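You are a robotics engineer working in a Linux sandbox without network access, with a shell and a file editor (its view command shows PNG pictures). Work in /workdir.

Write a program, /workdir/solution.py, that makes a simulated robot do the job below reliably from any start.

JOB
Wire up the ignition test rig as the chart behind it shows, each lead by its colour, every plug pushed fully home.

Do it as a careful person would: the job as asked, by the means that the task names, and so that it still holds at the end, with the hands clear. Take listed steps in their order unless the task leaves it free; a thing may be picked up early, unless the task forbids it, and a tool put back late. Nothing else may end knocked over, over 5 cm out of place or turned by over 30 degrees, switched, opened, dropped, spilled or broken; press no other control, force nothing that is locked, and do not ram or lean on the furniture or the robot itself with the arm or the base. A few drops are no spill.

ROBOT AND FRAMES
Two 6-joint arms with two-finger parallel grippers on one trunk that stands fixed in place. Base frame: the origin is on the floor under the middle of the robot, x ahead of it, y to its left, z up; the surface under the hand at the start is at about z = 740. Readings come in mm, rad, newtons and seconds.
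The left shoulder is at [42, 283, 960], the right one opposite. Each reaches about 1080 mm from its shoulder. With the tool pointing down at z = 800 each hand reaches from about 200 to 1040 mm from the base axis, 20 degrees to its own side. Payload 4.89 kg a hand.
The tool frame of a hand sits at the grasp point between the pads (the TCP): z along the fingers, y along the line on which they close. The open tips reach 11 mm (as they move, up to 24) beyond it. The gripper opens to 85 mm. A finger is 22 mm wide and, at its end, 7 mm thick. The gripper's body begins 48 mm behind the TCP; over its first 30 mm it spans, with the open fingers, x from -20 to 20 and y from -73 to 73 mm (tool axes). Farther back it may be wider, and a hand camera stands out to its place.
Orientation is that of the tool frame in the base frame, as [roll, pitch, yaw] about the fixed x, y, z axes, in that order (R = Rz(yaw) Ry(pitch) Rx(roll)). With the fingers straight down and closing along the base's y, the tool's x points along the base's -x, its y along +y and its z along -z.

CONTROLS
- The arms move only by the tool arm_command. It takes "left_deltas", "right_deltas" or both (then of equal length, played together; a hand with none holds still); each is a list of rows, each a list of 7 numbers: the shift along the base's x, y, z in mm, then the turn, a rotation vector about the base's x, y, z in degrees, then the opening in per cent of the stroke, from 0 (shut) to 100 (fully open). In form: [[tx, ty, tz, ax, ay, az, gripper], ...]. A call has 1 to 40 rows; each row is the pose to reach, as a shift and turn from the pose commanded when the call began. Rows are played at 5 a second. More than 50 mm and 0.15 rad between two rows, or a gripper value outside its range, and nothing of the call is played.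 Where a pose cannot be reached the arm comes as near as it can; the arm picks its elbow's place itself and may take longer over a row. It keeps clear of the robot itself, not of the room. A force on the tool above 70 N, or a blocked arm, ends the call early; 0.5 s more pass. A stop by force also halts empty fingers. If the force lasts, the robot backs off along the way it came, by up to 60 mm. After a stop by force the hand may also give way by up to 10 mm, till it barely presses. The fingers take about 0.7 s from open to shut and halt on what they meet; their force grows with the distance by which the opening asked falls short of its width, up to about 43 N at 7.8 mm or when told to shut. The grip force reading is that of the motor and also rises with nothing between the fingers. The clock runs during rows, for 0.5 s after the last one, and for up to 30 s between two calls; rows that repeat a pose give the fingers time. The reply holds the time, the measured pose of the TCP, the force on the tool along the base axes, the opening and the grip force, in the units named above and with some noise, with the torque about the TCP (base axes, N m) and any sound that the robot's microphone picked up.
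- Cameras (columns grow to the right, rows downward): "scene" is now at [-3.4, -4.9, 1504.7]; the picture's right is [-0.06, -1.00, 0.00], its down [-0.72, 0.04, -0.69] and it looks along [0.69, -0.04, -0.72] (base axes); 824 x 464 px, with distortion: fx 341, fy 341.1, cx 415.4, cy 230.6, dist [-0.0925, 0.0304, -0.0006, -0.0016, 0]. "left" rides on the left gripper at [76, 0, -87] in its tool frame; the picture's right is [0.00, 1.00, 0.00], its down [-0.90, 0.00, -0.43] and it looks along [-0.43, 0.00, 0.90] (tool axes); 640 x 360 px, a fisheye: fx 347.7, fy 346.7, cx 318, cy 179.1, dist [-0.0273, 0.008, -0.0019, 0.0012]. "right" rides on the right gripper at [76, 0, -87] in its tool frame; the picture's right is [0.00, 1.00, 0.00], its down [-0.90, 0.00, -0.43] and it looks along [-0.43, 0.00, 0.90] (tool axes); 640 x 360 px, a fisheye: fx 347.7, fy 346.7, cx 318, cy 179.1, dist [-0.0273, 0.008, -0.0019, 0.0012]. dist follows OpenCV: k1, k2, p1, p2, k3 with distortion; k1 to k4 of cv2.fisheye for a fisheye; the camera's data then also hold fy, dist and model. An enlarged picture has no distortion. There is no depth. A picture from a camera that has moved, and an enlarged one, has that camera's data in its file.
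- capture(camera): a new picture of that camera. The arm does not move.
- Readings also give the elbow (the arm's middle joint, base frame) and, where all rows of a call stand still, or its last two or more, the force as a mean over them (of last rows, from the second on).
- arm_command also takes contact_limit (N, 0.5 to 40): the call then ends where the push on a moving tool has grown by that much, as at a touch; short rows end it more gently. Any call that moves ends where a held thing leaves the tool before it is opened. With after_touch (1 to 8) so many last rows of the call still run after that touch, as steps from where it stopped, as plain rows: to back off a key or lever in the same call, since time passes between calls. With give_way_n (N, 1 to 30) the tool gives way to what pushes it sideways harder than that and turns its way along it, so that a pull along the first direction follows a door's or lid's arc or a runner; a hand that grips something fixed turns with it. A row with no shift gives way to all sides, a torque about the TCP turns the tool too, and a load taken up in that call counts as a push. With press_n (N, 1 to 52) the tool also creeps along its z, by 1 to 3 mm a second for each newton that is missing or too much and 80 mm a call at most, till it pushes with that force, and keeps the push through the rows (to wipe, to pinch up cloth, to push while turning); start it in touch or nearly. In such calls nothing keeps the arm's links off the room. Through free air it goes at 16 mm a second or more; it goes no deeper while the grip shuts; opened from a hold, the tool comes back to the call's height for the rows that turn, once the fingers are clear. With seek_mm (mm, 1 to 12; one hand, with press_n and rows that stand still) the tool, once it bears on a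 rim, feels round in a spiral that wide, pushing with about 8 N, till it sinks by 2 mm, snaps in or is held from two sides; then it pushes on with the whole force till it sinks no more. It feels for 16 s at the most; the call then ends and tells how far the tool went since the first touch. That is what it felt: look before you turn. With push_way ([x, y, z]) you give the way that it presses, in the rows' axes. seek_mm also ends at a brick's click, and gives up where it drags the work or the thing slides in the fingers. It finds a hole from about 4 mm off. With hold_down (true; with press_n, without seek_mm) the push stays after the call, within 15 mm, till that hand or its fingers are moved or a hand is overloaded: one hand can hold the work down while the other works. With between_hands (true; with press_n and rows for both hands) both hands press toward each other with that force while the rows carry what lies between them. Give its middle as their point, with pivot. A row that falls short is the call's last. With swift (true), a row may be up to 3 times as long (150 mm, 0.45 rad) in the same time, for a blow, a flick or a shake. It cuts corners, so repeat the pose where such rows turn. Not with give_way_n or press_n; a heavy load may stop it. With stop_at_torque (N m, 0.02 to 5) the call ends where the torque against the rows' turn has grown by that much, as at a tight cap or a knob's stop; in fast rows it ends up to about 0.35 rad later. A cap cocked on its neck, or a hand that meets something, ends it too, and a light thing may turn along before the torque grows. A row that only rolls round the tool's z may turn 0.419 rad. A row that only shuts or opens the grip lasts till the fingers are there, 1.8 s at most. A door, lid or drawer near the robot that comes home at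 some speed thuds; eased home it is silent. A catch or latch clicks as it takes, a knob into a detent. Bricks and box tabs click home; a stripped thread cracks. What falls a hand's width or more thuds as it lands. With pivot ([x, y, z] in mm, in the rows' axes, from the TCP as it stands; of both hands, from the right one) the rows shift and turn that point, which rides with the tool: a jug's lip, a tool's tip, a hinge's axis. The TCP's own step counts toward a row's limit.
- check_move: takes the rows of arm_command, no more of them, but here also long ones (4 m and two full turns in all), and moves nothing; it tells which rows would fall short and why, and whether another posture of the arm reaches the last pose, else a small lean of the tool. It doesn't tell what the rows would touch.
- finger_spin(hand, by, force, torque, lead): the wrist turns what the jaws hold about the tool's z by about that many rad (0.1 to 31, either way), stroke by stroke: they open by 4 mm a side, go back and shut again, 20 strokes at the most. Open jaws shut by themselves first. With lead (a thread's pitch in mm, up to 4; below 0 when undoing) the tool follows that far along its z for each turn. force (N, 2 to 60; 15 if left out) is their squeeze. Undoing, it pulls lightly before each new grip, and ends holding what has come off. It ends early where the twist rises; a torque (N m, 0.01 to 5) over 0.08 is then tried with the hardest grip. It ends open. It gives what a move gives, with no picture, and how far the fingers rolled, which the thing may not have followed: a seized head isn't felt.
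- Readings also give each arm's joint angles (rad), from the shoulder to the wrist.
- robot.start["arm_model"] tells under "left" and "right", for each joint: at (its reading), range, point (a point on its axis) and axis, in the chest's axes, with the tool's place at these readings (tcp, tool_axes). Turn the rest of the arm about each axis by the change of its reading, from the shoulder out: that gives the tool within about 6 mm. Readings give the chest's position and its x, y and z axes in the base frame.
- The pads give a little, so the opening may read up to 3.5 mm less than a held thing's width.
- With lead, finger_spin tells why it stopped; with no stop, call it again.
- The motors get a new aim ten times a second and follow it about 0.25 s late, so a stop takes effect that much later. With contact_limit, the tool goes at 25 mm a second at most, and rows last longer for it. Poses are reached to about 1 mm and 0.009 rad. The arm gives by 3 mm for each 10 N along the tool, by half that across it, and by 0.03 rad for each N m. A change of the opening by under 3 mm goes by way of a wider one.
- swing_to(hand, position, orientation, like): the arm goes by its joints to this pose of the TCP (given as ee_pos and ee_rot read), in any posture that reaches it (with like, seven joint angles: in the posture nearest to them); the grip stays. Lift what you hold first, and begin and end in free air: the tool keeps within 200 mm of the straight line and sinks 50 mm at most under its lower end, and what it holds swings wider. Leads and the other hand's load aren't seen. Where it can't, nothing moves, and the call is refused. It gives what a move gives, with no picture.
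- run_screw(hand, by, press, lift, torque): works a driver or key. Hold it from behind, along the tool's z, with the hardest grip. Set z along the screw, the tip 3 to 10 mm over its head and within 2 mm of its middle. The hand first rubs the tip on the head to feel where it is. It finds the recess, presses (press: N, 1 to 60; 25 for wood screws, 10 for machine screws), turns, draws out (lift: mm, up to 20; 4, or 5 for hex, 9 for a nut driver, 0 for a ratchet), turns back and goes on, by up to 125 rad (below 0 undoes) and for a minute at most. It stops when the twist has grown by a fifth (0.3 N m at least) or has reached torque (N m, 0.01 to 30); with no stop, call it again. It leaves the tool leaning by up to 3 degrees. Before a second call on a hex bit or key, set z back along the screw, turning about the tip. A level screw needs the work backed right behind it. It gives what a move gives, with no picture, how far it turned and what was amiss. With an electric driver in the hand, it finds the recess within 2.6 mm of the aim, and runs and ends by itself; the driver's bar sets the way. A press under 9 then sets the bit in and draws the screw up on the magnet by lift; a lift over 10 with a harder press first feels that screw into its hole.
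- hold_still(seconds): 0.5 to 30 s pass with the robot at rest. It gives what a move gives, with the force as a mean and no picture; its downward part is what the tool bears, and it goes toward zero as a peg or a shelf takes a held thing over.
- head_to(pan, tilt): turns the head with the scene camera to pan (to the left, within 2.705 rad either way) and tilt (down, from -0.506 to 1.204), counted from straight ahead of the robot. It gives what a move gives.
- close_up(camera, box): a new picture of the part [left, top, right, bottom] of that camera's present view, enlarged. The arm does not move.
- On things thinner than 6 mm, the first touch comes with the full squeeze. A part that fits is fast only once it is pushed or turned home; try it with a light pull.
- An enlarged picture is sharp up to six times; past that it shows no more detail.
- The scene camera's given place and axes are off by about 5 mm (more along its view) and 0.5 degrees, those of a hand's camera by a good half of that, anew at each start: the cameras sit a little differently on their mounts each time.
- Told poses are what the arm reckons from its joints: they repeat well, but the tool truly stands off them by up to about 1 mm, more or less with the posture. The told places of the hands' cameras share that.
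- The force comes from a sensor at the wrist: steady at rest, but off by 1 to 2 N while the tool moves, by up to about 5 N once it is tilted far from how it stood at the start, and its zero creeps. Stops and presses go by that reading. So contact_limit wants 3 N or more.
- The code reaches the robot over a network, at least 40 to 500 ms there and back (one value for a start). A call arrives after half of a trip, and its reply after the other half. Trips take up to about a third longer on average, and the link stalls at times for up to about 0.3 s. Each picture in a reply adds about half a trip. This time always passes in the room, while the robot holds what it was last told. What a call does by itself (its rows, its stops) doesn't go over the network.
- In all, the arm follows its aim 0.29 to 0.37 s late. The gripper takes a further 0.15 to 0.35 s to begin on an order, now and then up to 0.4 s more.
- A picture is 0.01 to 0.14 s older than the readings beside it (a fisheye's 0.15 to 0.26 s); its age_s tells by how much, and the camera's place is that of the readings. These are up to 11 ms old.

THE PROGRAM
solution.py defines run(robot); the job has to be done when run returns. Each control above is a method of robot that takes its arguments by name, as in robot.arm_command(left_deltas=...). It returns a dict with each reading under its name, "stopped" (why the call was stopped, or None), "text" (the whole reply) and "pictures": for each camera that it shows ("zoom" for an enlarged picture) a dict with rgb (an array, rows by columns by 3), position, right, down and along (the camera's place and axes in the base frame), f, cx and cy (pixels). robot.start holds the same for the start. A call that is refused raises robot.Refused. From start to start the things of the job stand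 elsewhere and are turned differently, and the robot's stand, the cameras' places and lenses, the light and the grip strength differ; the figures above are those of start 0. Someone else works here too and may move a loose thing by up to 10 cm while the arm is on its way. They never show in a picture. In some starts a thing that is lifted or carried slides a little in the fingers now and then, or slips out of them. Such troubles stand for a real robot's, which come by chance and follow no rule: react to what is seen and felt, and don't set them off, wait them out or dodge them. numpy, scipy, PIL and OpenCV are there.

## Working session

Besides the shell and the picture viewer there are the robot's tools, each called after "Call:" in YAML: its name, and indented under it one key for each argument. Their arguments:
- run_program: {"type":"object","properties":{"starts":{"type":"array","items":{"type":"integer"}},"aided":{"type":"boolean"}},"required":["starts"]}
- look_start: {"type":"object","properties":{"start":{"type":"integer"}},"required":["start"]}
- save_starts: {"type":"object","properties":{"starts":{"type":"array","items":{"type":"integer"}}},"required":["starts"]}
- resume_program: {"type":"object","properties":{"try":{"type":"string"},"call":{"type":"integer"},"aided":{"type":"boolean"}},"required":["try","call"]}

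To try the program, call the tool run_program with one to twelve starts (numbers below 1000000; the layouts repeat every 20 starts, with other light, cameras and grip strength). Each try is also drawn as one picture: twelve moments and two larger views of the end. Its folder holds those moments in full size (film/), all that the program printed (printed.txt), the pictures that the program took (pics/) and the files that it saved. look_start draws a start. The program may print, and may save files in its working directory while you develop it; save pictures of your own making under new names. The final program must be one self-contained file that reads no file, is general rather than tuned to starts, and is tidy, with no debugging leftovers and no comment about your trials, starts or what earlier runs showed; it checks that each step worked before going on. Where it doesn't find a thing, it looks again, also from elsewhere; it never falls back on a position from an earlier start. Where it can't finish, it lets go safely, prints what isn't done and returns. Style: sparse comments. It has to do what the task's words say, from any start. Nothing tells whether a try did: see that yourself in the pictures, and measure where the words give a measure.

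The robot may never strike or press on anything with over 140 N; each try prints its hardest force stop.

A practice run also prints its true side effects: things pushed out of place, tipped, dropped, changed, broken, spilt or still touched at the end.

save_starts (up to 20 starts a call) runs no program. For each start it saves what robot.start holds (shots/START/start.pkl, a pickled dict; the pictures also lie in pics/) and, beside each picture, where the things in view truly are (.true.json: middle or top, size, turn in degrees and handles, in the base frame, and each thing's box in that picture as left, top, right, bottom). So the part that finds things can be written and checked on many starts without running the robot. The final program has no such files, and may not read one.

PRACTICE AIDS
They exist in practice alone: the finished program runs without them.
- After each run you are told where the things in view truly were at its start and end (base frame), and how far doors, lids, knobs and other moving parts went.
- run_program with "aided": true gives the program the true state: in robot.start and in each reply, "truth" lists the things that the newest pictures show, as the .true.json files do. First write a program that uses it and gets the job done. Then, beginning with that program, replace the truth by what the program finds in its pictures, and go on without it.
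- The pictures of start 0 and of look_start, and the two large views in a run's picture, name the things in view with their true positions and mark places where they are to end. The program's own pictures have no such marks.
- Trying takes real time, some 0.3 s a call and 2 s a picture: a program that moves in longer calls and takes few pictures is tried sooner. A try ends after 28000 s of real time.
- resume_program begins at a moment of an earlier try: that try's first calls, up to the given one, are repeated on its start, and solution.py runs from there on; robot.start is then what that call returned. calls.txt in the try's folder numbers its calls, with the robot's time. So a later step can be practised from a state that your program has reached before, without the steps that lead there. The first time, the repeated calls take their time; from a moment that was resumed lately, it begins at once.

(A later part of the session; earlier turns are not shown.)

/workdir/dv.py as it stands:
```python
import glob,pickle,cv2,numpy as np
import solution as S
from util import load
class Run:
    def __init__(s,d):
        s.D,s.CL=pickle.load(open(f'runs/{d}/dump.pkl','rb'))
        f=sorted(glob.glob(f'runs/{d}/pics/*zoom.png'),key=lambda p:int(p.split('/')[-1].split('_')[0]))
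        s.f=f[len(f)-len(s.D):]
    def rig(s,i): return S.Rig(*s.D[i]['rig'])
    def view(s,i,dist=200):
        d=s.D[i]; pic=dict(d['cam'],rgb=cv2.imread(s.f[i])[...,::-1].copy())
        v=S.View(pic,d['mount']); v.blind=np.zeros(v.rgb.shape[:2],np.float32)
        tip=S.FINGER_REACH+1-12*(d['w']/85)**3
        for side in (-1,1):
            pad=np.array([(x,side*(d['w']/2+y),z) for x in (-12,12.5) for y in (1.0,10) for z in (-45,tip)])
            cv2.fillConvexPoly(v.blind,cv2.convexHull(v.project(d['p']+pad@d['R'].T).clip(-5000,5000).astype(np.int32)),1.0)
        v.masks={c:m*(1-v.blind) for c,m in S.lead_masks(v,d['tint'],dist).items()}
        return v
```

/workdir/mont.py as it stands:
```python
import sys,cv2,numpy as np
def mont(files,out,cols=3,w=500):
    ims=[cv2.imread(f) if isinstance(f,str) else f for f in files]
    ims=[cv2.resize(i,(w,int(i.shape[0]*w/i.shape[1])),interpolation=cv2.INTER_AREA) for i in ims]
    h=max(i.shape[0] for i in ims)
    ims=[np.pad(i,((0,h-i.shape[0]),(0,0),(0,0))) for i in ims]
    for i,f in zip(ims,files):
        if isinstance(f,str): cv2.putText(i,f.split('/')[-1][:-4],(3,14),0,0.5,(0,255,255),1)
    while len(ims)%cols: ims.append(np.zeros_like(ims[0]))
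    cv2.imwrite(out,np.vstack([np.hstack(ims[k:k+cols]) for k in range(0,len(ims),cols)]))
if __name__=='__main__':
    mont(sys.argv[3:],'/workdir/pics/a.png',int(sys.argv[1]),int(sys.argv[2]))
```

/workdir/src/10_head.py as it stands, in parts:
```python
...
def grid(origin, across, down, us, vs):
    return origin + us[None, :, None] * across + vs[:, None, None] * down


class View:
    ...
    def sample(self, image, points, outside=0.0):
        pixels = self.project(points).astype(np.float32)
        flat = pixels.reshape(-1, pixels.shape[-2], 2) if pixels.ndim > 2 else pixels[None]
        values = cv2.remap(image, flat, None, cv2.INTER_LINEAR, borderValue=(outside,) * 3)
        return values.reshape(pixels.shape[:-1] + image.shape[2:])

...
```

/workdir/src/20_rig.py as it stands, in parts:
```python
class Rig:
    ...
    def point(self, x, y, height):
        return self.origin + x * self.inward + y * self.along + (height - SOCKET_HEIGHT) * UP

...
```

Call:
run_program:
  starts: [40,41,42,43,44,45,47,48,49,50,51,54]

```text
start 40: the program ran to its end; ended at 519 s after 278 calls; force stops 0; side effects: none; picture: runs/008_start40/film.png
truly, at the start (base frame, mm): red lead middle [639.0, 76.0, 744.0]; red plug middle [729.0, 153.0, 746.0], turned -65.0 degrees; red plug middle [756.0, 103.0, 746.0], turned -63.0 degrees; blue lead middle [628.0, 307.0, 743.0]; blue plug middle [746.0, 274.0, 746.0], turned -125.0 degrees; blue plug middle [714.0, 228.0, 746.0], turned -125.0 degrees; green lead middle [596.0, 46.0, 743.0]; green plug middle [714.0, 28.0, 747.0], turned -112.0 degrees; green plug middle [692.0, -24.0, 746.0], turned -112.0 degrees; yellow lead middle [637.0, -291.0, 743.0]; yellow plug middle [732.0, -220.0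, 746.0], turned -67.0 degrees; yellow plug middle [754.0, -271.0, 746.0], turned -67.0 degrees; white lead middle [637.0, -109.0, 743.0]; white plug middle [754.0, -90.0, 746.0], turned -94.0 degrees; white plug middle [750.0, -145.0, 746.0], turned -94.0 degrees; round magnet middle [700.0, -388.0, 754.0], turned 90.0 degrees
truly, at the end (base frame, mm): red lead middle [693.0, 146.0, 767.0]; red plug middle [799.0, 225.0, 785.0], turned -90.0 degrees; red plug middle [799.0, 45.0, 785.0], turned -90.0 degrees; blue lead middle [687.0, 124.0, 762.0]; blue plug middle [799.0, 185.0, 785.0], turned -90.0 degrees; blue plug middle [799.0, 85.0, 785.0], turned -90.0 degrees; green lead middle [691.0, 54.0, 763.0]; green plug middle [799.0, 145.0, 785.0], turned -90.0 degrees; green plug middle [799.0, -35.0, 785.0], turned -90.0 degrees; yellow lead middle [697.0, -109.0, 767.0]; yellow plug middle [799.0, 5.0, 785.0], turned -90.0 degrees; yellow plug middle [799.0, -225.0, 785.0], turned -90.0 degrees; white lead middle [686.0, -108.0, 762.0]; white plug middle [799.0, -75.0, 785.0], turned -90.0 degrees; white plug middle [799.0, -145.0, 785.0], turned -90.0 degrees; black grommet middle [625.0, 393.0, 760.0], turned 90.0 degrees
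All ten plugs are home.

start 41: the program ran to its end; ended at 942 s after 583 calls; force stops 0; side effects: none; picture: runs/008_start41/film.png
truly, at the start (base frame, mm): red lead middle [543.0, 205.0, 744.0]; red plug middle [671.0, 230.0, 746.0], turned -88.0 degrees; red plug middle [647.0, 173.0, 746.0], turned -89.0 degrees; blue lead middle [594.0, 397.0, 743.0]; blue plug middle [711.0, 418.0, 746.0], turned -93.0 degrees; blue plug middle [708.0, 363.0, 746.0], turned -93.0 degrees; green lead middle [536.0, 121.0, 745.0]; green plug middle [659.0, 138.0, 746.0], turned -93.0 degrees; green plug middle [643.0, 78.0, 746.0], turned -97.0 degrees; yellow lead middle [590.0, -141.0, 743.0]; yellow plug middle [709.0, -154.0, 746.0], turned -110.0 degrees; yellow plug middle [690.0, -207.0, 746.0], turned -110.0 degrees; white lead middle [574.0, 31.0, 743.0]; white plug middle [692.0, 14.0, 746.0], turned -111.0 degrees; white plug middle [671.0, -39.0, 746.0], turned -114.0 degrees; black grommet middle [575.0, 493.0, 760.0], turned 90.0 degrees
truly, at the end (base frame, mm): red lead middle [689.0, 234.0, 759.0]; red plug middle [749.0, 325.0, 785.0], turned -90.0 degrees; red plug middle [662.0, 208.0, 746.0], turned 91.0 degrees; blue lead middle [643.0, 226.0, 758.0]; blue plug middle [749.0, 285.0, 785.0], turned -90.0 degrees; blue plug middle [748.0, 185.0, 785.0], turned -89.0 degrees; green lead middle [643.0, 153.0, 761.0]; green plug middle [749.0, 245.0, 785.0], turned -90.0 degrees; green plug middle [749.0, 65.0, 785.0], turned -90.0 degrees; yellow lead middle [647.0, -9.0, 767.0]; yellow plug middle [749.0, 105.0, 785.0], turned -90.0 degrees; yellow plug middle [749.0, -125.0, 785.0], turned -90.0 degrees; white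 lead middle [636.0, -9.0, 762.0]; white plug middle [749.0, 25.0, 785.0], turned -90.0 degrees; white plug middle [749.0, -45.0, 785.0], turned -90.0 degrees; black grommet middle [575.0, 493.0, 760.0], turned 90.0 degrees
Not done: no plug in socket 2

start 42: the program ran to its end; ended at 457 s after 265 calls; force stops 0; side effects: none; picture: runs/008_start42/film.png
truly, at the start (base frame, mm): red lead middle [625.0, 163.0, 743.0]; red plug middle [744.0, 178.0, 746.0], turned -96.0 degrees; red plug middle [737.0, 123.0, 746.0], turned -96.0 degrees; blue lead middle [566.0, 276.0, 743.0]; blue plug middle [685.0, 287.0, 746.0], turned -99.0 degrees; blue plug middle [677.0, 232.0, 746.0], turned -99.0 degrees; green lead middle [648.0, 32.0, 743.0]; green plug middle [762.0, 51.0, 746.0], turned -88.0 degrees; green plug middle [764.0, -5.0, 746.0], turned -88.0 degrees; yellow lead middle [563.0, -164.0, 743.0]; yellow plug middle [681.0, -175.0, 746.0], turned -109.0 degrees; yellow plug middle [663.0, -228.0, 746.0], turned -109.0 degrees; white lead middle [574.0, -39.0, 743.0]; white plug middle [691.0, -22.0, 746.0], turned -95.0 degrees; white plug middle [687.0, -77.0, 746.0], turned -95.0 degrees; coil bracket middle [635.0, -370.0, 755.0], turned -86.0 degrees
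truly, at the end (base frame, mm): red lead middle [690.0, 183.0, 765.0]; red plug middle [799.0, 275.0, 785.0], turned -90.0 degrees; red plug middle [799.0, 95.0, 785.0], turned -90.0 degrees; blue lead middle [686.0, 184.0, 762.0]; blue plug middle [799.0, 235.0, 785.0], turned -90.0 degrees; blue plug middle [799.0, 135.0, 785.0], turned -90.0 degrees; green lead middle [692.0, 111.0, 762.0]; green plug middle [799.0, 195.0, 785.0], turned -90.0 degrees; green plug middle [799.0, 15.0, 785.0], turned -90.0 degrees; yellow lead middle [697.0, -61.0, 767.0]; yellow plug middle [799.0, 55.0, 785.0], turned -89.0 degrees; yellow plug middle [799.0, -175.0, 785.0], turned -90.0 degrees; white lead middle [686.0, -56.0, 761.0]; white plug middle [799.0, -25.0, 785.0], turned -90.0 degrees; white plug middle [799.0, -95.0, 785.0], turned -90.0 degrees; black grommet middle [625.0, 443.0, 760.0], turned 90.0 degrees
All ten plugs are home.

start 43: the program ran to its end; ended at 545 s after 315 calls; force stops 0; side effects: none; picture: runs/008_start43/film.png
truly, at the start (base frame, mm): red lead middle [674.0, 207.0, 744.0]; red plug middle [796.0, 263.0, 746.0], turned -78.0 degrees; red plug middle [774.0, 203.0, 746.0], turned -73.0 degrees; blue lead middle [680.0, 402.0, 743.0]; blue plug middle [794.0, 365.0, 746.0], turned -123.0 degrees; blue plug middle [763.0, 318.0, 746.0], turned -123.0 degrees; green lead middle [679.0, 110.0, 744.0]; green plug middle [799.0, 117.0, 746.0], turned -99.0 degrees; green plug middle [787.0, 63.0, 746.0], turned -102.0 degrees; yellow lead middle [601.0, -113.0, 743.0]; yellow plug middle [719.0, -85.0, 746.0], turned -85.0 degrees; yellow plug middle [715.0, -139.0, 746.0], turned -94.0 degrees; white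 lead middle [671.0, -7.0, 743.0]; white plug middle [777.0, 21.0, 746.0], turned -88.0 degrees; white plug middle [796.0, -29.0, 746.0], turned -92.0 degrees; black grommet middle [675.0, 493.0, 760.0], turned 90.0 degrees
truly, at the end (base frame, mm): red lead middle [765.0, 238.0, 771.0]; red plug middle [849.0, 145.0, 785.0], turned -90.0 degrees; red plug middle [849.0, 325.0, 785.0], turned -89.0 degrees; blue lead middle [736.0, 233.0, 761.0]; blue plug middle [849.0, 285.0, 785.0], turned -90.0 degrees; blue plug middle [849.0, 185.0, 785.0], turned -90.0 degrees; green lead middle [742.0, 160.0, 763.0]; green plug middle [849.0, 245.0, 785.0], turned -90.0 degrees; green plug middle [849.0, 65.0, 785.0], turned -90.0 degrees; yellow lead middle [747.0, -10.0, 767.0]; yellow plug middle [849.0, 105.0, 785.0], turned -90.0 degrees; yellow plug middle [849.0, -125.0, 785.0], turned -90.0 degrees; white lead middle [736.0, -9.0, 762.0]; white plug middle [849.0, 25.0, 785.0], turned -90.0 degrees; white plug middle [849.0, -45.0, 785.0], turned -90.0 degrees; black grommet middle [675.0, 493.0, 760.0], turned 90.0 degrees
All ten plugs are home.

start 44: the program ran to its end; ended at 444 s after 261 calls; force stops 0; side effects: none; picture: runs/008_start44/film.png
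truly, at the start (base frame, mm): red lead middle [566.0, 94.0, 743.0]; red plug middle [662.0, 164.0, 746.0], turned -68.0 degrees; red plug middle [683.0, 112.0, 746.0], turned -68.0 degrees; blue lead middle [600.0, 247.0, 743.0]; blue plug middle [718.0, 263.0, 746.0], turned -96.0 degrees; blue plug middle [712.0, 207.0, 746.0], turned -96.0 degrees; green lead middle [565.0, -20.0, 743.0]; green plug middle [670.0, 35.0, 746.0], turned -76.0 degrees; green plug middle [684.0, -19.0, 746.0], turned -76.0 degrees; yellow lead middle [489.0, -208.0, 743.0]; yellow plug middle [607.0, -192.0, 746.0], turned -96.0 degrees; yellow plug middle [601.0, -248.0, 746.0], turned -96.0 degrees; white lead middle [581.0, -144.0, 743.0]; white plug middle [696.0, -129.0, 746.0], turned -89.0 degrees; white plug middle [697.0, -185.0, 746.0], turned -89.0 degrees; round magnet middle [650.0, -388.0, 754.0], turned 90.0 degrees
truly, at the end (base frame, mm): red lead middle [640.0, 134.0, 765.0]; red plug middle [749.0, 225.0, 785.0], turned -90.0 degrees; red plug middle [749.0, 45.0, 785.0], turned -90.0 degrees; blue lead middle [637.0, 133.0, 761.0]; blue plug middle [749.0, 185.0, 785.0], turned -90.0 degrees; blue plug middle [749.0, 85.0, 785.0], turned -90.0 degrees; green lead middle [641.0, 54.0, 764.0]; green plug middle [749.0, 145.0, 785.0], turned -90.0 degrees; green plug middle [749.0, -35.0, 785.0], turned -90.0 degrees; yellow lead middle [647.0, -111.0, 768.0]; yellow plug middle [749.0, 5.0, 785.0], turned -90.0 degrees; yellow plug middle [749.0, -225.0, 785.0], turned -90.0 degrees; white lead middle [637.0, -97.0, 763.0]; white plug middle [749.0, -75.0, 785.0], turned -90.0 degrees; white plug middle [749.0, -145.0, 785.0], turned -90.0 degrees; black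 grommet middle [575.0, 393.0, 760.0], turned 90.0 degrees
All ten plugs are home.

start 45: the program ran to its end; ended at 446 s after 259 calls; force stops 0; side effects: none; picture: runs/008_start45/film.png
truly, at the start (base frame, mm): red lead middle [628.0, 134.0, 743.0]; red plug middle [741.0, 172.0, 746.0], turned -85.0 degrees; red plug middle [746.0, 116.0, 746.0], turned -85.0 degrees; blue lead middle [636.0, 280.0, 743.0]; blue plug middle [751.0, 312.0, 746.0], turned -88.0 degrees; blue plug middle [753.0, 257.0, 746.0], turned -88.0 degrees; green lead middle [603.0, -46.0, 744.0]; green plug middle [715.0, 17.0, 746.0], turned -74.0 degrees; green plug middle [711.0, -42.0, 746.0], turned -69.0 degrees; yellow lead middle [639.0, -279.0, 743.0]; yellow plug middle [737.0, -211.0, 746.0], turned -69.0 degrees; yellow plug middle [757.0, -263.0, 746.0], turned -69.0 degrees; white lead middle [623.0, -138.0, 744.0]; white plug middle [733.0, -110.0, 746.0], turned -90.0 degrees; white plug middle [745.0, -163.0, 746.0], turned -92.0 degrees; round magnet middle [700.0, -388.0, 754.0], turned 90.0 degrees
truly, at the end (base frame, mm): red lead middle [691.0, 136.0, 765.0]; red plug middle [799.0, 225.0, 785.0], turned -90.0 degrees; red plug middle [799.0, 45.0, 785.0], turned -90.0 degrees; blue lead middle [687.0, 133.0, 760.0]; blue plug middle [799.0, 185.0, 785.0], turned -90.0 degrees; blue plug middle [799.0, 85.0, 785.0], turned -90.0 degrees; green lead middle [695.0, 39.0, 763.0]; green plug middle [799.0, 145.0, 785.0], turned -90.0 degrees; green plug middle [799.0, -35.0, 785.0], turned -90.0 degrees; yellow lead middle [697.0, -110.0, 767.0]; yellow plug middle [799.0, 5.0, 785.0], turned -90.0 degrees; yellow plug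 middle [799.0, -225.0, 785.0], turned -90.0 degrees; white lead middle [690.0, -90.0, 762.0]; white plug middle [799.0, -75.0, 785.0], turned -90.0 degrees; white plug middle [799.0, -145.0, 785.0], turned -90.0 degrees; black grommet middle [625.0, 393.0, 760.0], turned 90.0 degrees
All ten plugs are home.

start 47: the program ran to its end; ended at 467 s after 271 calls; force stops 0; side effects: none; picture: runs/008_start47/film.png
truly, at the start (base frame, mm): red lead middle [550.0, 105.0, 744.0]; red plug middle [643.0, 167.0, 746.0], turned -71.0 degrees; red plug middle [678.0, 115.0, 747.0], turned -73.0 degrees; blue lead middle [595.0, 279.0, 743.0]; blue plug middle [711.0, 306.0, 746.0], turned -91.0 degrees; blue plug middle [710.0, 250.0, 746.0], turned -91.0 degrees; green lead middle [551.0, 82.0, 744.0]; green plug middle [671.0, 51.0, 746.0], turned -118.0 degrees; green plug middle [635.0, 6.0, 746.0], turned -115.0 degrees; yellow lead middle [576.0, -195.0, 743.0]; yellow plug middle [695.0, -182.0, 746.0], turned -97.0 degrees; yellow plug middle [688.0, -237.0, 746.0], turned -97.0 degrees; white lead middle [551.0, -39.0, 743.0]; white plug middle [670.0, -52.0, 746.0], turned -110.0 degrees; white plug middle [650.0, -105.0, 746.0], turned -110.0 degrees; black grommet middle [575.0, 443.0, 760.0], turned 90.0 degrees
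truly, at the end (base frame, mm): red lead middle [662.0, 186.0, 770.0]; red plug middle [749.0, 95.0, 785.0], turned -90.0 degrees; red plug middle [749.0, 275.0, 785.0], turned -90.0 degrees; blue lead middle [680.0, 220.0, 783.0]; blue plug middle [749.0, 235.0, 785.0], turned -90.0 degrees; blue plug middle [749.0, 135.0, 785.0], turned -90.0 degrees; green lead middle [642.0, 109.0, 762.0]; green plug middle [749.0, 195.0, 785.0], turned -90.0 degrees; green plug middle [749.0, 15.0, 785.0], turned -90.0 degrees; yellow lead middle [650.0, -67.0, 764.0]; yellow plug middle [749.0, 55.0, 785.0], turned -90.0 degrees; yellow plug middle [749.0, -175.0, 785.0], turned -90.0 degrees; white lead middle [637.0, -57.0, 760.0]; white plug middle [749.0, -25.0, 785.0], turned -90.0 degrees; white plug middle [749.0, -95.0, 785.0], turned -90.0 degrees; black grommet middle [575.0, 443.0, 760.0], turned 90.0 degrees
All ten plugs are home.

start 48: the program ran to its end; ended at 482 s after 294 calls; force stops 0; side effects: none; picture: runs/008_start48/film.png
truly, at the start (base frame, mm): red lead middle [528.0, 106.0, 743.0]; red plug middle [641.0, 143.0, 746.0], turned -85.0 degrees; red plug middle [646.0, 87.0, 746.0], turned -85.0 degrees; blue lead middle [499.0, 265.0, 743.0]; blue plug middle [618.0, 254.0, 746.0], turned -109.0 degrees; blue plug middle [600.0, 201.0, 746.0], turned -109.0 degrees; green lead middle [565.0, -26.0, 744.0]; green plug middle [685.0, -5.0, 746.0], turned -93.0 degrees; green plug middle [673.0, -51.0, 746.0], turned -89.0 degrees; yellow lead middle [538.0, -234.0, 743.0]; yellow plug middle [652.0, -199.0, 746.0], turned -86.0 degrees; yellow plug middle [655.0, -254.0, 746.0], turned -86.0 degrees; white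 lead middle [595.0, -114.0, 744.0]; white plug middle [711.0, -101.0, 746.0], turned -100.0 degrees; white plug middle [707.0, -156.0, 746.0], turned -95.0 degrees; black grommet middle [575.0, 393.0, 760.0], turned 90.0 degrees
truly, at the end (base frame, mm): red lead middle [640.0, 133.0, 765.0]; red plug middle [749.0, 225.0, 785.0], turned -89.0 degrees; red plug middle [749.0, 45.0, 785.0], turned -90.0 degrees; blue lead middle [636.0, 134.0, 761.0]; blue plug middle [749.0, 185.0, 785.0], turned -90.0 degrees; blue plug middle [749.0, 85.0, 785.0], turned -90.0 degrees; green lead middle [642.0, 48.0, 762.0]; green plug middle [749.0, 145.0, 785.0], turned -90.0 degrees; green plug middle [749.0, -35.0, 785.0], turned -90.0 degrees; yellow lead middle [647.0, -109.0, 767.0]; yellow plug middle [749.0, 5.0, 785.0], turned -90.0 degrees; yellow plug middle [749.0, -225.0, 785.0], turned -90.0 degrees; white lead middle [643.0, -87.0, 762.0]; white plug middle [749.0, -75.0, 785.0], turned -90.0 degrees; white plug middle [749.0, -145.0, 785.0], turned -90.0 degrees; black grommet middle [575.0, 393.0, 760.0], turned 90.0 degrees
All ten plugs are home.

start 49: the program ran to its end; ended at 466 s after 261 calls; force stops 0; side effects: none; picture: runs/008_start49/film.png
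truly, at the start (base frame, mm): red lead middle [509.0, 97.0, 743.0]; red plug middle [591.0, 184.0, 746.0], turned -56.0 degrees; red plug middle [621.0, 137.0, 746.0], turned -57.0 degrees; blue lead middle [537.0, 289.0, 743.0]; blue plug middle [642.0, 345.0, 746.0], turned -76.0 degrees; blue plug middle [656.0, 291.0, 746.0], turned -76.0 degrees; green lead middle [504.0, 5.0, 744.0]; green plug middle [591.0, 75.0, 747.0], turned -70.0 degrees; green plug middle [632.0, 21.0, 746.0], turned -72.0 degrees; yellow lead middle [449.0, -215.0, 743.0]; yellow plug middle [543.0, -143.0, 746.0], turned -66.0 degrees; yellow plug middle [566.0, -194.0, 746.0], turned -66.0 degrees; white lead middle [524.0, -114.0, 744.0]; white plug middle [640.0, -79.0, 746.0], turned -94.0 degrees; white plug middle [636.0, -135.0, 746.0], turned -94.0 degrees; round magnet middle [600.0, -338.0, 754.0], turned 90.0 degrees
truly, at the end (base frame, mm): red lead middle [590.0, 184.0, 766.0]; red plug middle [699.0, 275.0, 785.0], turned -90.0 degrees; red plug middle [699.0, 95.0, 785.0], turned -90.0 degrees; blue lead middle [587.0, 183.0, 761.0]; blue plug middle [699.0, 235.0, 785.0], turned -90.0 degrees; blue plug middle [699.0, 135.0, 785.0], turned -90.0 degrees; green lead middle [591.0, 104.0, 764.0]; green plug middle [699.0, 195.0, 785.0], turned -90.0 degrees; green plug middle [699.0, 15.0, 785.0], turned -90.0 degrees; yellow lead middle [597.0, -61.0, 769.0]; yellow plug middle [699.0, 55.0, 785.0], turned -90.0 degrees; yellow plug middle [699.0, -175.0, 785.0], turned -90.0 degrees; white lead middle [588.0, -72.0, 763.0]; white plug middle [699.0, -25.0, 785.0], turned -90.0 degrees; white plug middle [699.0, -95.0, 785.0], turned -90.0 degrees; black grommet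 middle [525.0, 443.0, 760.0], turned 90.0 degrees
All ten plugs are home.

start 50: the program ran to its end; ended at 536 s after 295 calls; force stops 0; side effects: none; picture: runs/008_start50/film.png
truly, at the start (base frame, mm): red lead middle [610.0, 141.0, 743.0]; red plug middle [726.0, 165.0, 746.0], turned -92.0 degrees; red plug middle [724.0, 109.0, 746.0], turned -92.0 degrees; blue lead middle [534.0, 249.0, 743.0]; blue plug middle [645.0, 293.0, 746.0], turned -82.0 degrees; blue plug middle [652.0, 237.0, 746.0], turned -82.0 degrees; green lead middle [638.0, 19.0, 743.0]; green plug middle [752.0, 55.0, 746.0], turned -86.0 degrees; green plug middle [756.0, 0.0, 746.0], turned -86.0 degrees; yellow lead middle [616.0, -185.0, 744.0]; yellow plug middle [734.0, -176.0, 747.0], turned -100.0 degrees; yellow plug middle [727.0, -229.0, 746.0], turned -98.0 degrees; white lead middle [629.0, -139.0, 743.0]; white plug middle [723.0, -73.0, 746.0], turned -68.0 degrees; white plug middle [752.0, -123.0, 746.0], turned -72.0 degrees; black grommet middle [625.0, 443.0, 760.0], turned 90.0 degrees
truly, at the end (base frame, mm): red lead middle [692.0, 175.0, 766.0]; red plug middle [799.0, 275.0, 785.0], turned -90.0 degrees; red plug middle [799.0, 95.0, 785.0], turned -90.0 degrees; blue lead middle [686.0, 183.0, 762.0]; blue plug middle [799.0, 235.0, 785.0], turned -90.0 degrees; blue plug middle [799.0, 135.0, 785.0], turned -90.0 degrees; green lead middle [691.0, 106.0, 762.0]; green plug middle [799.0, 195.0, 785.0], turned -90.0 degrees; green plug middle [799.0, 15.0, 785.0], turned -90.0 degrees; yellow lead middle [697.0, -60.0, 767.0]; yellow plug middle [799.0, 55.0, 785.0], turned -90.0 degrees; yellow plug middle [798.0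, -175.0, 785.0], turned -90.0 degrees; white lead middle [686.0, -57.0, 762.0]; white plug middle [799.0, -25.0, 785.0], turned -90.0 degrees; white plug middle [799.0, -95.0, 785.0], turned -90.0 degrees; black grommet middle [625.0, 443.0, 760.0], turned 90.0 degrees
All ten plugs are home.

start 51: the program ran to its end; ended at 470 s after 257 calls; force stops 0; side effects: none; picture: runs/008_start51/film.png
truly, at the start (base frame, mm): red lead middle [630.0, 133.0, 743.0]; red plug middle [748.0, 118.0, 746.0], turned -111.0 degrees; red plug middle [728.0, 66.0, 746.0], turned -111.0 degrees; blue lead middle [622.0, 200.0, 744.0]; blue plug middle [732.0, 249.0, 746.0], turned -80.0 degrees; blue plug middle [740.0, 192.0, 746.0], turned -80.0 degrees; green lead middle [622.0, -12.0, 743.0]; green plug middle [735.0, 24.0, 746.0], turned -86.0 degrees; green plug middle [739.0, -32.0, 746.0], turned -86.0 degrees; yellow lead middle [565.0, -265.0, 743.0]; yellow plug middle [677.0, -269.0, 746.0], turned -107.0 degrees; yellow plug middle [674.0, -331.0, 746.0], turned -114.0 degrees; white lead middle [639.0, -174.0, 743.0]; white plug middle [747.0, -127.0, 746.0], turned -79.0 degrees; white plug middle [758.0, -182.0, 746.0], turned -83.0 degrees; coil bracket middle [635.0, -470.0, 755.0], turned -86.0 degrees
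truly, at the end (base frame, mm): red lead middle [690.0, 84.0, 765.0]; red plug middle [799.0, 175.0, 785.0], turned -90.0 degrees; red plug middle [799.0, -5.0, 785.0], turned -90.0 degrees; blue lead middle [686.0, 84.0, 762.0]; blue plug middle [799.0, 135.0, 785.0], turned -90.0 degrees; blue plug middle [799.0, 35.0, 785.0], turned -90.0 degrees; green lead middle [692.0, 3.0, 762.0]; green plug middle [799.0, 95.0, 785.0], turned -89.0 degrees; green plug middle [799.0, -85.0, 785.0], turned -90.0 degrees; yellow lead middle [697.0, -161.0, 768.0]; yellow plug middle [799.0, -45.0, 785.0], turned -90.0 degrees; yellow plug middle [799.0, -275.0, 785.0], turned -90.0 degrees; white lead middle [686.0, -162.0, 762.0]; white plug middle [799.0, -125.0, 785.0], turned -90.0 degrees; white plug middle [799.0, -195.0, 785.0], turned -90.0 degrees; white terminal block middle [625.0, 430.0, 760.0], turned 0.0 degrees
All ten plugs are home.

start 54: the program ran to its end; ended at 488 s after 259 calls; force stops 0; side effects: none; picture: runs/008_start54/film.png
truly, at the start (base frame, mm): red lead middle [572.0, 144.0, 743.0]; red plug middle [691.0, 146.0, 746.0], turned -103.0 degrees; red plug middle [679.0, 92.0, 746.0], turned -103.0 degrees; blue lead middle [531.0, 272.0, 743.0]; blue plug middle [650.0, 275.0, 746.0], turned -102.0 degrees; blue plug middle [639.0, 220.0, 746.0], turned -102.0 degrees; green lead middle [550.0, 37.0, 743.0]; green plug middle [669.0, 35.0, 746.0], turned -104.0 degrees; green plug middle [655.0, -19.0, 746.0], turned -104.0 degrees; yellow lead middle [572.0, -288.0, 743.0]; yellow plug middle [647.0, -195.0, 746.0], turned -53.0 degrees; yellow plug middle [681.0, -240.0, 746.0], turned -52.0 degrees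; white lead middle [577.0, -180.0, 743.0]; white plug middle [652.0, -87.0, 746.0], turned -53.0 degrees; white plug middle [686.0, -132.0, 746.0], turned -53.0 degrees; round magnet middle [650.0, -388.0, 754.0], turned 90.0 degrees
truly, at the end (base frame, mm): red lead middle [640.0, 136.0, 766.0]; red plug middle [749.0, 225.0, 785.0], turned -90.0 degrees; red plug middle [749.0, 45.0, 785.0], turned -90.0 degrees; blue lead middle [636.0, 133.0, 763.0]; blue plug middle [749.0, 185.0, 785.0], turned -90.0 degrees; blue plug middle [749.0, 85.0, 785.0], turned -90.0 degrees; green lead middle [642.0, 56.0, 762.0]; green plug middle [749.0, 145.0, 785.0], turned -90.0 degrees; green plug middle [749.0, -35.0, 785.0], turned -90.0 degrees; yellow lead middle [647.0, -111.0, 768.0]; yellow plug middle [749.0, 5.0, 785.0], turned -90.0 degrees; yellow plug middle [749.0, -225.0, 785.0], turned -90.0 degrees; white lead middle [636.0, -112.0, 762.0]; white plug middle [749.0, -75.0, 785.0], turned -90.0 degrees; white plug middle [749.0, -145.0, 785.0], turned -90.0 degrees; black grommet middle [575.0, 393.0, 760.0], turned 90.0 degrees
All ten plugs are home.
```

```bash
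cd /workdir && cut -c1-190 runs/008_start41/log.txt | grep -v "stop: stopped in row 11" | head -150; cat ov.py
```

```text
chart 0.64 0.71 ['red', 'blue', 'green', 'blue', 'red', 'yellow', 'green', 'white', 'white', 'yellow']
calib 6 40 [-2.23, -1.14, 4.78, 0.08, -0.06, -0.07, 760.35, 104.76, 784.76, -0.01, -0.05] 0.22
calib 6 36 [-0.48, 2.42, -7.63, -0.1, -0.38, 0.07, 759.82, 105.24, 784.54, -0.12, 0.12] 0.16
survey 1 [('r', -116, 67, 0), ('r', -90, 124, 6), ('g', -104, 32, 0), ('g', -119, -26, -6), ('b', -56, 256, -6), ('b', -53, 312, 0), ('y', -53, -257, -18), ('y', -72, -309, -18), ('w', -90, 
pull red
   cable 2 192.0 [-286.1  112.1   24.8] 62 3.1 [ 0.33  0.11 -0.27]
   drawn to [-430.   115.2   26. ] 5 3.1
survey 3 [('r', -245, 140, 0), ('r', -257, 72, 0), ('g', -185, 43, -6), ('g', -146, -19, -12), ('b', -52, 313, 0), ('b', -54, 257, 0), ('y', -53, -257, -18), ('y', -73, -309, -18), ('w', -91
job blue 1 left 0.16 pic 3
   fit blue [-54.9 257.8   6.6] -3.0 -0.6 1.0
   push [0.7 0.2 0.1] [-1.  -0.5 -0.4] True 12.8
survey 10 [('r', -245, 140, 0), ('r', -257, 73, 0), ('g', -185, 44, -6), ('g', -146, -20, -18), ('b', -49, 307, 48), ('y', -53, -257, -18), ('y', -74, -309, -18), ('w', -91, -143, -24), ('w'
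job blue B left 0.0 pic 10
   fit blue [-50.6 306.3   6.4] 44.7 -0.3 0.96
   grasp {'cost': 0.4, 'start': 0.0, 'shift': 0.0, 'turn': -12.0, 'opening': 23.0, 'lean': 6.0, 'leave': 0.0, 'yaw': 32.7}
   push [0.1 0.1 0.2] [-0.9  0.3  0.3] True 12.0
survey 17 [('r', -245, 140, 0), ('r', -257, 72, 0), ('g', -185, 43, -6), ('g', -146, -20, -18), ('y', -53, -257, -18), ('y', -74, -309, -18), ('w', -90, -144, -24), ('w', -70, -90, -18)]
job white S right 0.0 pic 17
   fit white [ -91.5 -142.3    7.5] -23.7 0.1 0.89
   push [0.5 0.  0.7] [-1.7  0.4  0.7] True 12.8
survey 24 [('r', -245, 139, 0), ('r', -257, 72, 0), ('g', -185, 42, -6), ('g', -145, -20, -12), ('y', -54, -257, -18), ('y', -72, -310, -18), ('w', -69, -89, -18)]
job white 5 left 0.0 pic 24
   fit white [-69.1 -88.4   6.5] -18.2 -0.2 0.77
   hold 29 0.57 0.0
   push [0.6 0.  0.7] [-1.5 -0.1  0.3] True 12.4
survey 31 [('r', -244, 140, 0), ('r', -256, 73, 0), ('g', -145, -20, -18), ('g', -185, 43, -6), ('y', -53, -257, -18), ('y', -73, -309, -18)]
job green 4 left 0.0 pic 31
   fit green [-145.4  -19.8    6.3] -13.9 -0.5 0.99
   push [ 1.1  0.  -0.2] [-0.8  0.2 -0.3] True 12.8
survey 40 [('r', -244, 139, 48), ('r', -221, 74, 72), ('g', -136, 74, 12), ('y', -53, -257, -18), ('y', -72, -310, -18)]
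job green C left 0.94 pic 40
   fit green [-135.    76.1    6.9] 15.5 -3.1 0.96
   grasp {'cost': 1.2, 'start': -48.0, 'shift': 0.0, 'turn': 0.0, 'opening': 24.0, 'lean': 6.0, 'leave': -76.0, 'yaw': 15.5}
   push [1.  0.1 0.4] [-0.7 -0.1 -0.7] True 12.8
survey 48 [('r', -246, 137, 78), ('r', -190, 114, 102), ('y', -52, -257, -18), ('y', -73, -309, -18)]
job red A left 0.0 pic 48
   fit red [-245.4  138.5    6.5] 75.9 -1.4 0.94
   push [ 0.1 -0.1 -0.1] [-1.   0.3 -0.3] True 12.8
survey 55 [('r', -190, 124, 114), ('y', -53, -257, -18), ('y', -73, -309, -18)]
job red 2 left 1.3 pic 55
   fit red [-187.3  119.3    6.5] 110.0 0.1 0.8
   grasp {'cost': 3.9, 'start': 0.0, 'shift': 0.0, 'turn': 0.0, 'opening': 24.0, 'lean': 6.0, 'leave': -28.0, 'yaw': 110.0}
drag red True
   cable 59 104.0 [-200.3   53.7   24.5] -57 2.4 [ 0.18 -0.16  0.24]
   drawn to [-115.3   27.2   26.4] 0 2.4
survey 60 [('r', -143, 79, -174), ('y', -53, -257, -18), ('y', -73, -309, -18)]
job red 2 left 1.3 pic 60
   fit red [-147.3   81.2    6. ] -177.0 1.5 0.84
   grasp {'cost': 1.0, 'start': 48.0, 'shift': -2.0, 'turn': 0.0, 'opening': 22.0, 'lean': 6.0, 'leave': 48.0, 'yaw': -177.0}
   refit 65 [11.6  7.5 -0.3] -2.9 0.29
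   FAILED
survey 66 [('r', -127, 103, 174), ('y', -53, -257, -18), ('y', -73, -309, -18)]
job red 2 left 1.01 pic 66
   fit red [-133.5  106.1    7.4] 171.2 -3.6 0.8
   grasp {'cost': 4.4, 'start': -16.0, 'shift': 2.0, 'turn': 0.0, 'opening': 22.0, 'lean': 6.0, 'leave': -44.0, 'yaw': 171.2}
drag red True
   cable 70 24.0 [-79.4  97.4  24.5] -4 2.4 [-0.15 -0.06  0.57]
   stop: stopped in row 6 (left h the force on the tool changed by as much as w [-44.4  99.4  31.4] [-3.6 -0.1 -0.2]
   drawn to [-44.4  99.4  31.4] 0 2.4
   off aim [-0.1 -3.2  0.5] [-8.2  8.6  1.1]
   off aim [-2.2  3.5 -0.3] [ 0.6 -0.5 -0.2]
   off aim [-1.8  3.   0.4] [ 0.1  0.5 -0.1]
survey 71 [('r', -104, 106, 162), ('y', -54, -257, -18), ('y', -74, -309, -18)]
job red 2 left 0.27 pic 71
   fit red [-103.2  107.4    6.2] 167.2 0.3 0.8
drag red True
   stop: stopped in row 5 (left h the force on the tool changed by as much as w [-56.7  97.8  64.6] [0.5 0.2 1.7]
survey 76 [('r', -101, 106, 168), ('y', -54, -256, -18), ('y', -74, -308, -18)]
job red 2 left 2.18 pic 76
   fit red [-104.6  108.4    5.9] 169.8 0.4 0.86
drag red True
   stop: stopped in row 4 (left h the force on the tool changed by as much as w [-53.   98.6  66.9] [-0.2  0.3  2.1]
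survey 81 [('r', -102, 107, 168), ('y', -54, -257, -18), ('y', -73, -309, -18)]
job red 2 left 3.1 pic 81
   fit red [-104.7  108.4    6. ] 169.9 0.5 0.87
drag red True
   stop: stopped in row 5 (left h the force on the tool changed by as much as w [-54.9  99.1  65.5] [-0.2  0.   2.2]
survey 86 [('r', -102, 106, 168), ('y', -53, -257, -18), ('y', -73, -309, -18)]
job red 2 left 4.21 pic 86
   fit red [-104.7  108.5    6.3] 169.9 0.4 0.87
drag red True
   stop: stopped in row 5 (left h the force on the tool changed by as much as w [-54.7  98.5  65.4] [0.4 0.1 2.2]
survey 91 [('r', -102, 106, 168), ('y', -53, -257, -18), ('y', -73, -309, -18)]
job red 2 left 5.2 pic 91
   fit red [-105.1  108.5    6.5] 170.0 0.3 0.85
drag red True
   stop: stopped in row 4 (left h the force on the tool changed by as much as w [-53.4  99.   66.3] [-0.2  0.4  2.8]
survey 96 [('r', -103, 106, 168), ('y', -54, -257, -18), ('y', -74, -309, -18)]
job yellow 3 left 1.48 pic 96
   fit yellow [ -53.9 -258.2    6.6] -20.2 0.4 0.98
   push [0.8 0.2 0.3] [ 0.1 -0.1 -0.9] True 12.8
survey 103 [('r', -101, 106, 168), ('y', -79, -285, -66)]
job yellow K right 0.0 pic 103
   fit yellow [ -80.  -283.8    6.9] -67.3 -0.8 0.92
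   push [0.6 0.2 0.1] [-1.3  0.5  0.1] True 12.8
survey 110 [('r', -106, 108, 168)]
job red 2 left 5.6 pic 110
   fit red [-104.9  108.3    6.1] 169.9 0.5 0.84
drag red True
   stop: stopped in row 5 (left h the force on the tool changed by as much as w [-58.3  99.6  63.2] [ 0.  -0.3  1.9]
survey 115 [('r', -105, 109, 168)]
job red 2 left 7.3 pic 115
   fit red [-106.6  109.5    6.3] 171.7 0.5 0.87
drag red True
   stop: stopped in row 4 (left h the force on the tool changed by as much as w [-48.8 100.5  66.3] [-1.1  0.   2.2]
survey 120 [('r', -104, 108, 168)]
job red 2 left 8.09 pic 120
   fit red [-107.1  109.7    6.4] 170.6 0.8 0.82
drag red True
   stop: stopped in row 5 (left h the force on the tool changed by as much as w [-56.5 100.7  63.6] [-0.2  0.3  2.5]
survey 125 [('r', -107, 108, 168)]
job red 2 left 9.3 pic 125
   fit red [-107.9  110.     6.2] 171.3 0.7 0.77
drag red True
   cable 129 24.0 [-59.8 101.8  24.5] -10 2.4 [ 0.2  -0.03  0.24]
   stop: stopped in row 5 (left h the force on the tool changed by as much as w [-55.7  84.9  31.4] [-1.5  2.6  0.4]
   drawn to [-55.7  84.9  31.4] 0 2.4
   off aim [-1.3 -3.   0. ] [ 2.8 11.   0.8]
   off aim [ 0.8  3.5 -0.4] [ 0.2 -0.1 -0.7]
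   off aim [ 0.8  3.8 -0.6] [ 0.4  0.4 -0.2]
survey 130 [('r', -105, 102, 168)]
job red 2 left 10.18 pic 130
   fit red [-108.6  102.5    7.4] 168.1 -3.7 0.74
drag red True
   stop: stopped in row 5 (left h the force on the tool changed by as much as w [-57.5  92.1  62.1] [-0.3  0.2  1.4]
survey 135 [('r', -105, 102, 168)]
job red 2 left 11.21 pic 135
   fit red [-108.8  102.8    6.9] 169.0 -0.9 0.8
drag red True
   stop: stopped in row 5 (left h the force on the tool changed by as much as w [-57.2  93.3  63.2] [-0.3 -0.1  2.3]
survey 140 [('r', -106, 102, 168)]
job red 2 left 12.19 pic 140
   fit red [-108.9  103.     6.1] 169.4 -0.6 0.81
drag red True
   stop: stopped in row 5 (left h the force on the tool changed by as much as w [-57.6  93.3  62.9] [0.1 0.3 2.5]
survey 145 [('r', -106, 102, 168)]
job red 2 left 13.22 pic 145
   fit red [-109.   102.7    6.9] 169.4 -0.7 0.76
drag red True
   stop: stopped in row 5 (left h the force on the tool changed by as much as w [-58.1  93.5  63.6] [ 0.4 -0.1  1.9]
survey 150 [('r', -105, 101, 168)]
job red 2 left 14.17 pic 150
   fit red [-109.   102.9    6.5] 169.4 -0.6 0.82
drag red True
   stop: stopped in row 5 (left h the force on the tool changed by as much as w [-57.5  93.7  64.1] [0.  0.1 2.3]
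survey 155 [('r', -105, 102, 168)]
job red 2 left 15.24 pic 155
   fit red [-109.   102.8    6.8] 169.4 -0.7 0.84
drag red True
   stop: stopped in row 5 (left h the force on the tool changed by as much as w [-57.4  92.8  63.3] [0.3 0.4 2.1]
import sys
from dv import *
from mont import mont
ims=[]
for d in sys.argv[1:]:
    r=Run(d)
    for i,e in enumerate(r.D):
        if e['p'][2]>980:
            v=r.view(i,360); rig=r.rig(i)
            P=S.grid(rig.point(0,0,0),-rig.along,-rig.inward,np.arange(-400,400,1.25),np.arange(-40,480,1.25))
            im=v.sample(v.rgb,P)[...,::-1].copy(); cv2.putText(im,f'{d[4:]} {i+1}',(3,400),0,0.8,(0,255,255),2); ims.append(im)
mont(ims,'pics/a.png',5,390)
```

```bash
cd /workdir && cat > ov.py <<'EOF'
import sys
from dv import *
from mont import mont
ims=[]
lim=int(sys.argv[1])
for d in sys.argv[2:]:
    r=Run(d); n=0
    for i,e in enumerate(r.D):
        if e['p'][2]>980 and n<lim:
            n+=1
            v=r.view(i,360); rig=r.rig(i)
            P=S.grid(rig.point(0,0,0),-rig.along,-rig.inward,np.arange(-400,400,1.0),np.arange(-40,480,1.0))
            im=v.sample(v.rgb,P)[...,::-1].copy(); cv2.putText(im,f'{d[4:]} {i+1}',(3,500),0,0.8,(0,255,255),2); ims.append(im)
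mont(ims,'pics/a.png',4,480)
EOF
python3 ov.py 12 008_start41
```

```text
(no output)
```

View /workdir/pics/a.png

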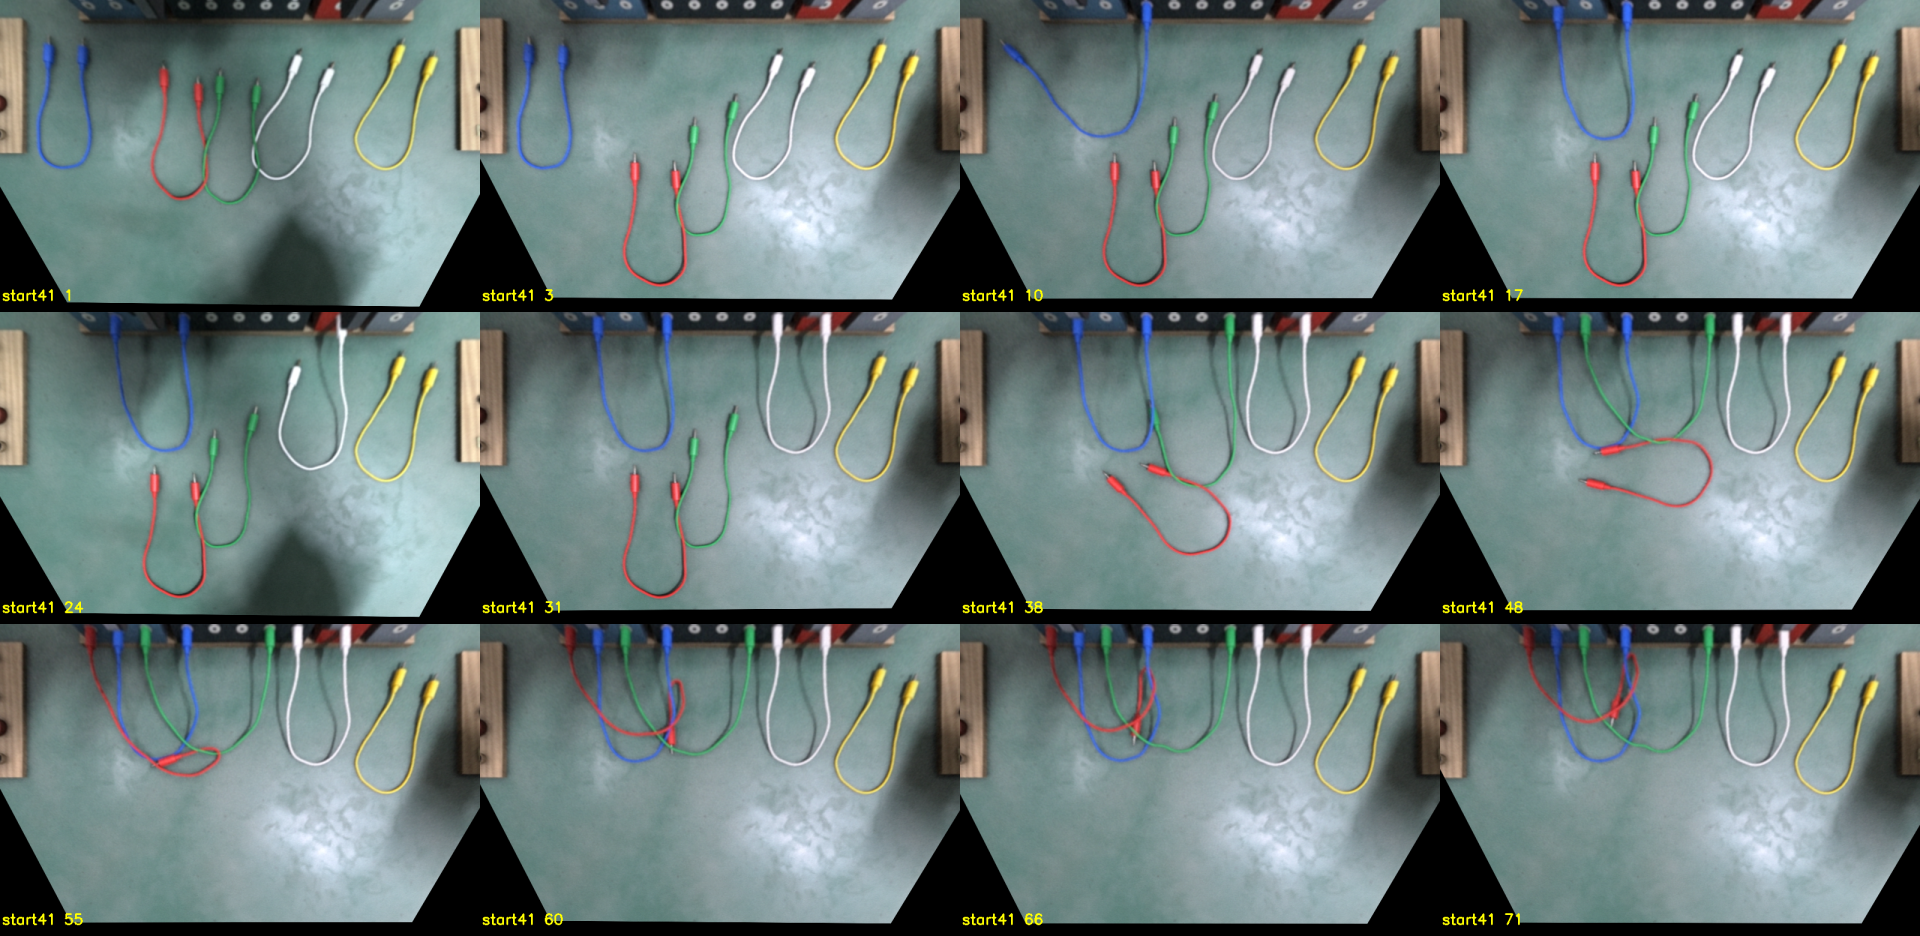

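```bash
cd /workdir && for d in runs/008_start*; do [ $d = runs/008_start41 ] && continue; echo "== $d pulls $(grep -c '^pull' $d/log.txt)"; grep -E "drag|FAILED|lay down|seek|refit|width|off aim|stop:" $d/log.txt | grep -v "stop: stopped in row 1[01]" | cut -c1-150; grep "seat A" $d/log.txt | tail -1 | sed 's/seat //g; s/True//g'; done; grep -h "push" runs/008_start*/log.txt | awk '{print $NF}' | sort | uniq -c
```

```text
== runs/008_start40 pulls 1
   off aim [ 6.4 -0.6  0.9] [-19.    0.    1.2]
   off aim [-7.4  0.8 -1.1] [ 0.3 -0.6  0. ]
   off aim [-7.3  0.8 -1.2] [-0.3  0.1  0.9]
drag red True
A  -0.3; B  -0.2; C  -0.1; 1  -0.3; 2  -0.2; 3  -0.1; 4  -0.3; 5  -0.5; S  -0.1; K  -0.6; 
== runs/008_start42 pulls 1
   seek time_s: 167.3 left_ee_pos: [480.0, 439.5, 1050.1] left_ee_rot: [3.138, -0.002, 3.141] left_wrist_force: [0.3, 0.0, -0.5] left_mean force: [0.2
   off aim [-1.7 -0.6  2.2] [ 0.1  0.4 -0.6]
   off aim [-1.5 -0.8  1.9] [-0.1  0.2 -0.7]
   seek time_s: 431.8 left_ee_pos: [480.4, 440.2, 1050.3] left_ee_rot: [-3.138, 0.002, -3.138] left_wrist_force: [0.2, 0.4, -0.3] left_mean force: [0.
A  -0.3; B  -0.2; C  -0.3; 1  -0.2; 2  -0.2; 3  -0.4; 4  -0.1; 5  -0.7; S  -0.3; K  -0.2; 
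== runs/008_start43 pulls 1
drag green True
drag red True
   stop: stopped in row 7 (left h the force on the tool changed by as much as w [-122.7    9.9   32.6] [3.9 1.2 0.4]
   off aim [1.8 0.6 1.7] [ 0.1 -0.1 -0.2]
A  -0.4; B  -0.2; C  -0.2; 1  -0.2; 2  -0.0; 3  -0.2; 4  -0.1; 5  -0.7; S  -0.3; K  -0.2; 
== runs/008_start44 pulls 1
A  -0.0; B  -0.4; C  -0.3; 1  -0.3; 2  -0.4; 3  -0.3; 4  -0.2; 5  -1.4; S  -2.1; K  -0.5; 
== runs/008_start45 pulls 1
A  -0.3; B  -0.0; C  -0.4; 1  -0.3; 2  -0.4; 3  -0.3; 4  -0.4; 5  -0.6; S  -2.0; K  0.0; 
== runs/008_start47 pulls 1
   refit 43 [ 5.6  2.5 -0. ] 25.3 0.76
   stop: stopped in row 9 (left h the force on the tool changed by as much as w [-181.5   97.1   27.7] [3.  0.6 0.3]
   stop: stopped in row 2 (left h the force on the tool changed by as much as w [-183.7   96.2   27.2] [4.1 0.4 0.2]
   refit 74 [ 0.1 -3.5  0.2] 23.8 1.0
A  -0.5; B  -0.3; C  -0.4; 1  0.1; 2  -0.3; 3  -0.1; 4  -0.3; 5  -0.1; S  0.1; K  -0.5; 
== runs/008_start48 pulls 1
drag white True
A  -0.5; B  -0.4; C  -0.3; 1  -0.2; 2  -0.3; 3  -0.2; 4  0.0; 5  -0.7; S  -0.3; K  -0.6; 
== runs/008_start49 pulls 1
A  -0.4; B  -0.4; C  -0.4; 1  -0.2; 2  -0.3; 3  -0.5; 4  -0.3; 5  -0.4; S  -0.3; K  -0.6; 
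== runs/008_start50 pulls 1
   refit 43 [ 5.7  0.9 -0. ] -15.8 0.97
   stop: stopped in row 2 (right   the force on the tool changed by as much as  [ -76.3 -220.    25.2] [0.2 0.  0. ]
   stop: stopped in row 3 (right   the force on the tool changed by as much as  [ -53.9 -235.    34. ] [-2.1  1.5 -3.2]
   lay down at [ -90. -228.    0.]
   stop: stopped in row 2 (right   the force on the tool changed by as much as  [ -54.2 -235.4   36.3] [-1.3  2.  -5.2]
   off aim [-0.7  0.  -2.5] [-1.   1.2  0.6]
   FAILED
drag yellow True
A  -0.6; B  -0.4; C  -0.4; 1  -0.3; 2  -0.4; 3  -0.2; 4  -0.3; 5  -0.2; S  -0.2; K  -0.1; 
== runs/008_start51 pulls 1
A  0.1; B  -0.2; C  -0.3; 1  -0.3; 2  -0.5; 3  -0.5; 4  -0.5; 5  -1.1; S  -0.5; K  -0.6; 
== runs/008_start54 pulls 1
   refit 70 [ 0.2 -1.5 -0. ] -0.3 1.0
A  -0.4; B  -0.4; C  -0.4; 1  -0.4; 2  -0.5; 3  -0.2; 4  -0.6; 5  -0.8; S  -0.7; K  -0.5; 
      5 11.9
     14 12.0
      8 12.1
      4 12.3
      6 12.4
     13 12.5
     26 12.7
     24 12.8
     21 12.9
```

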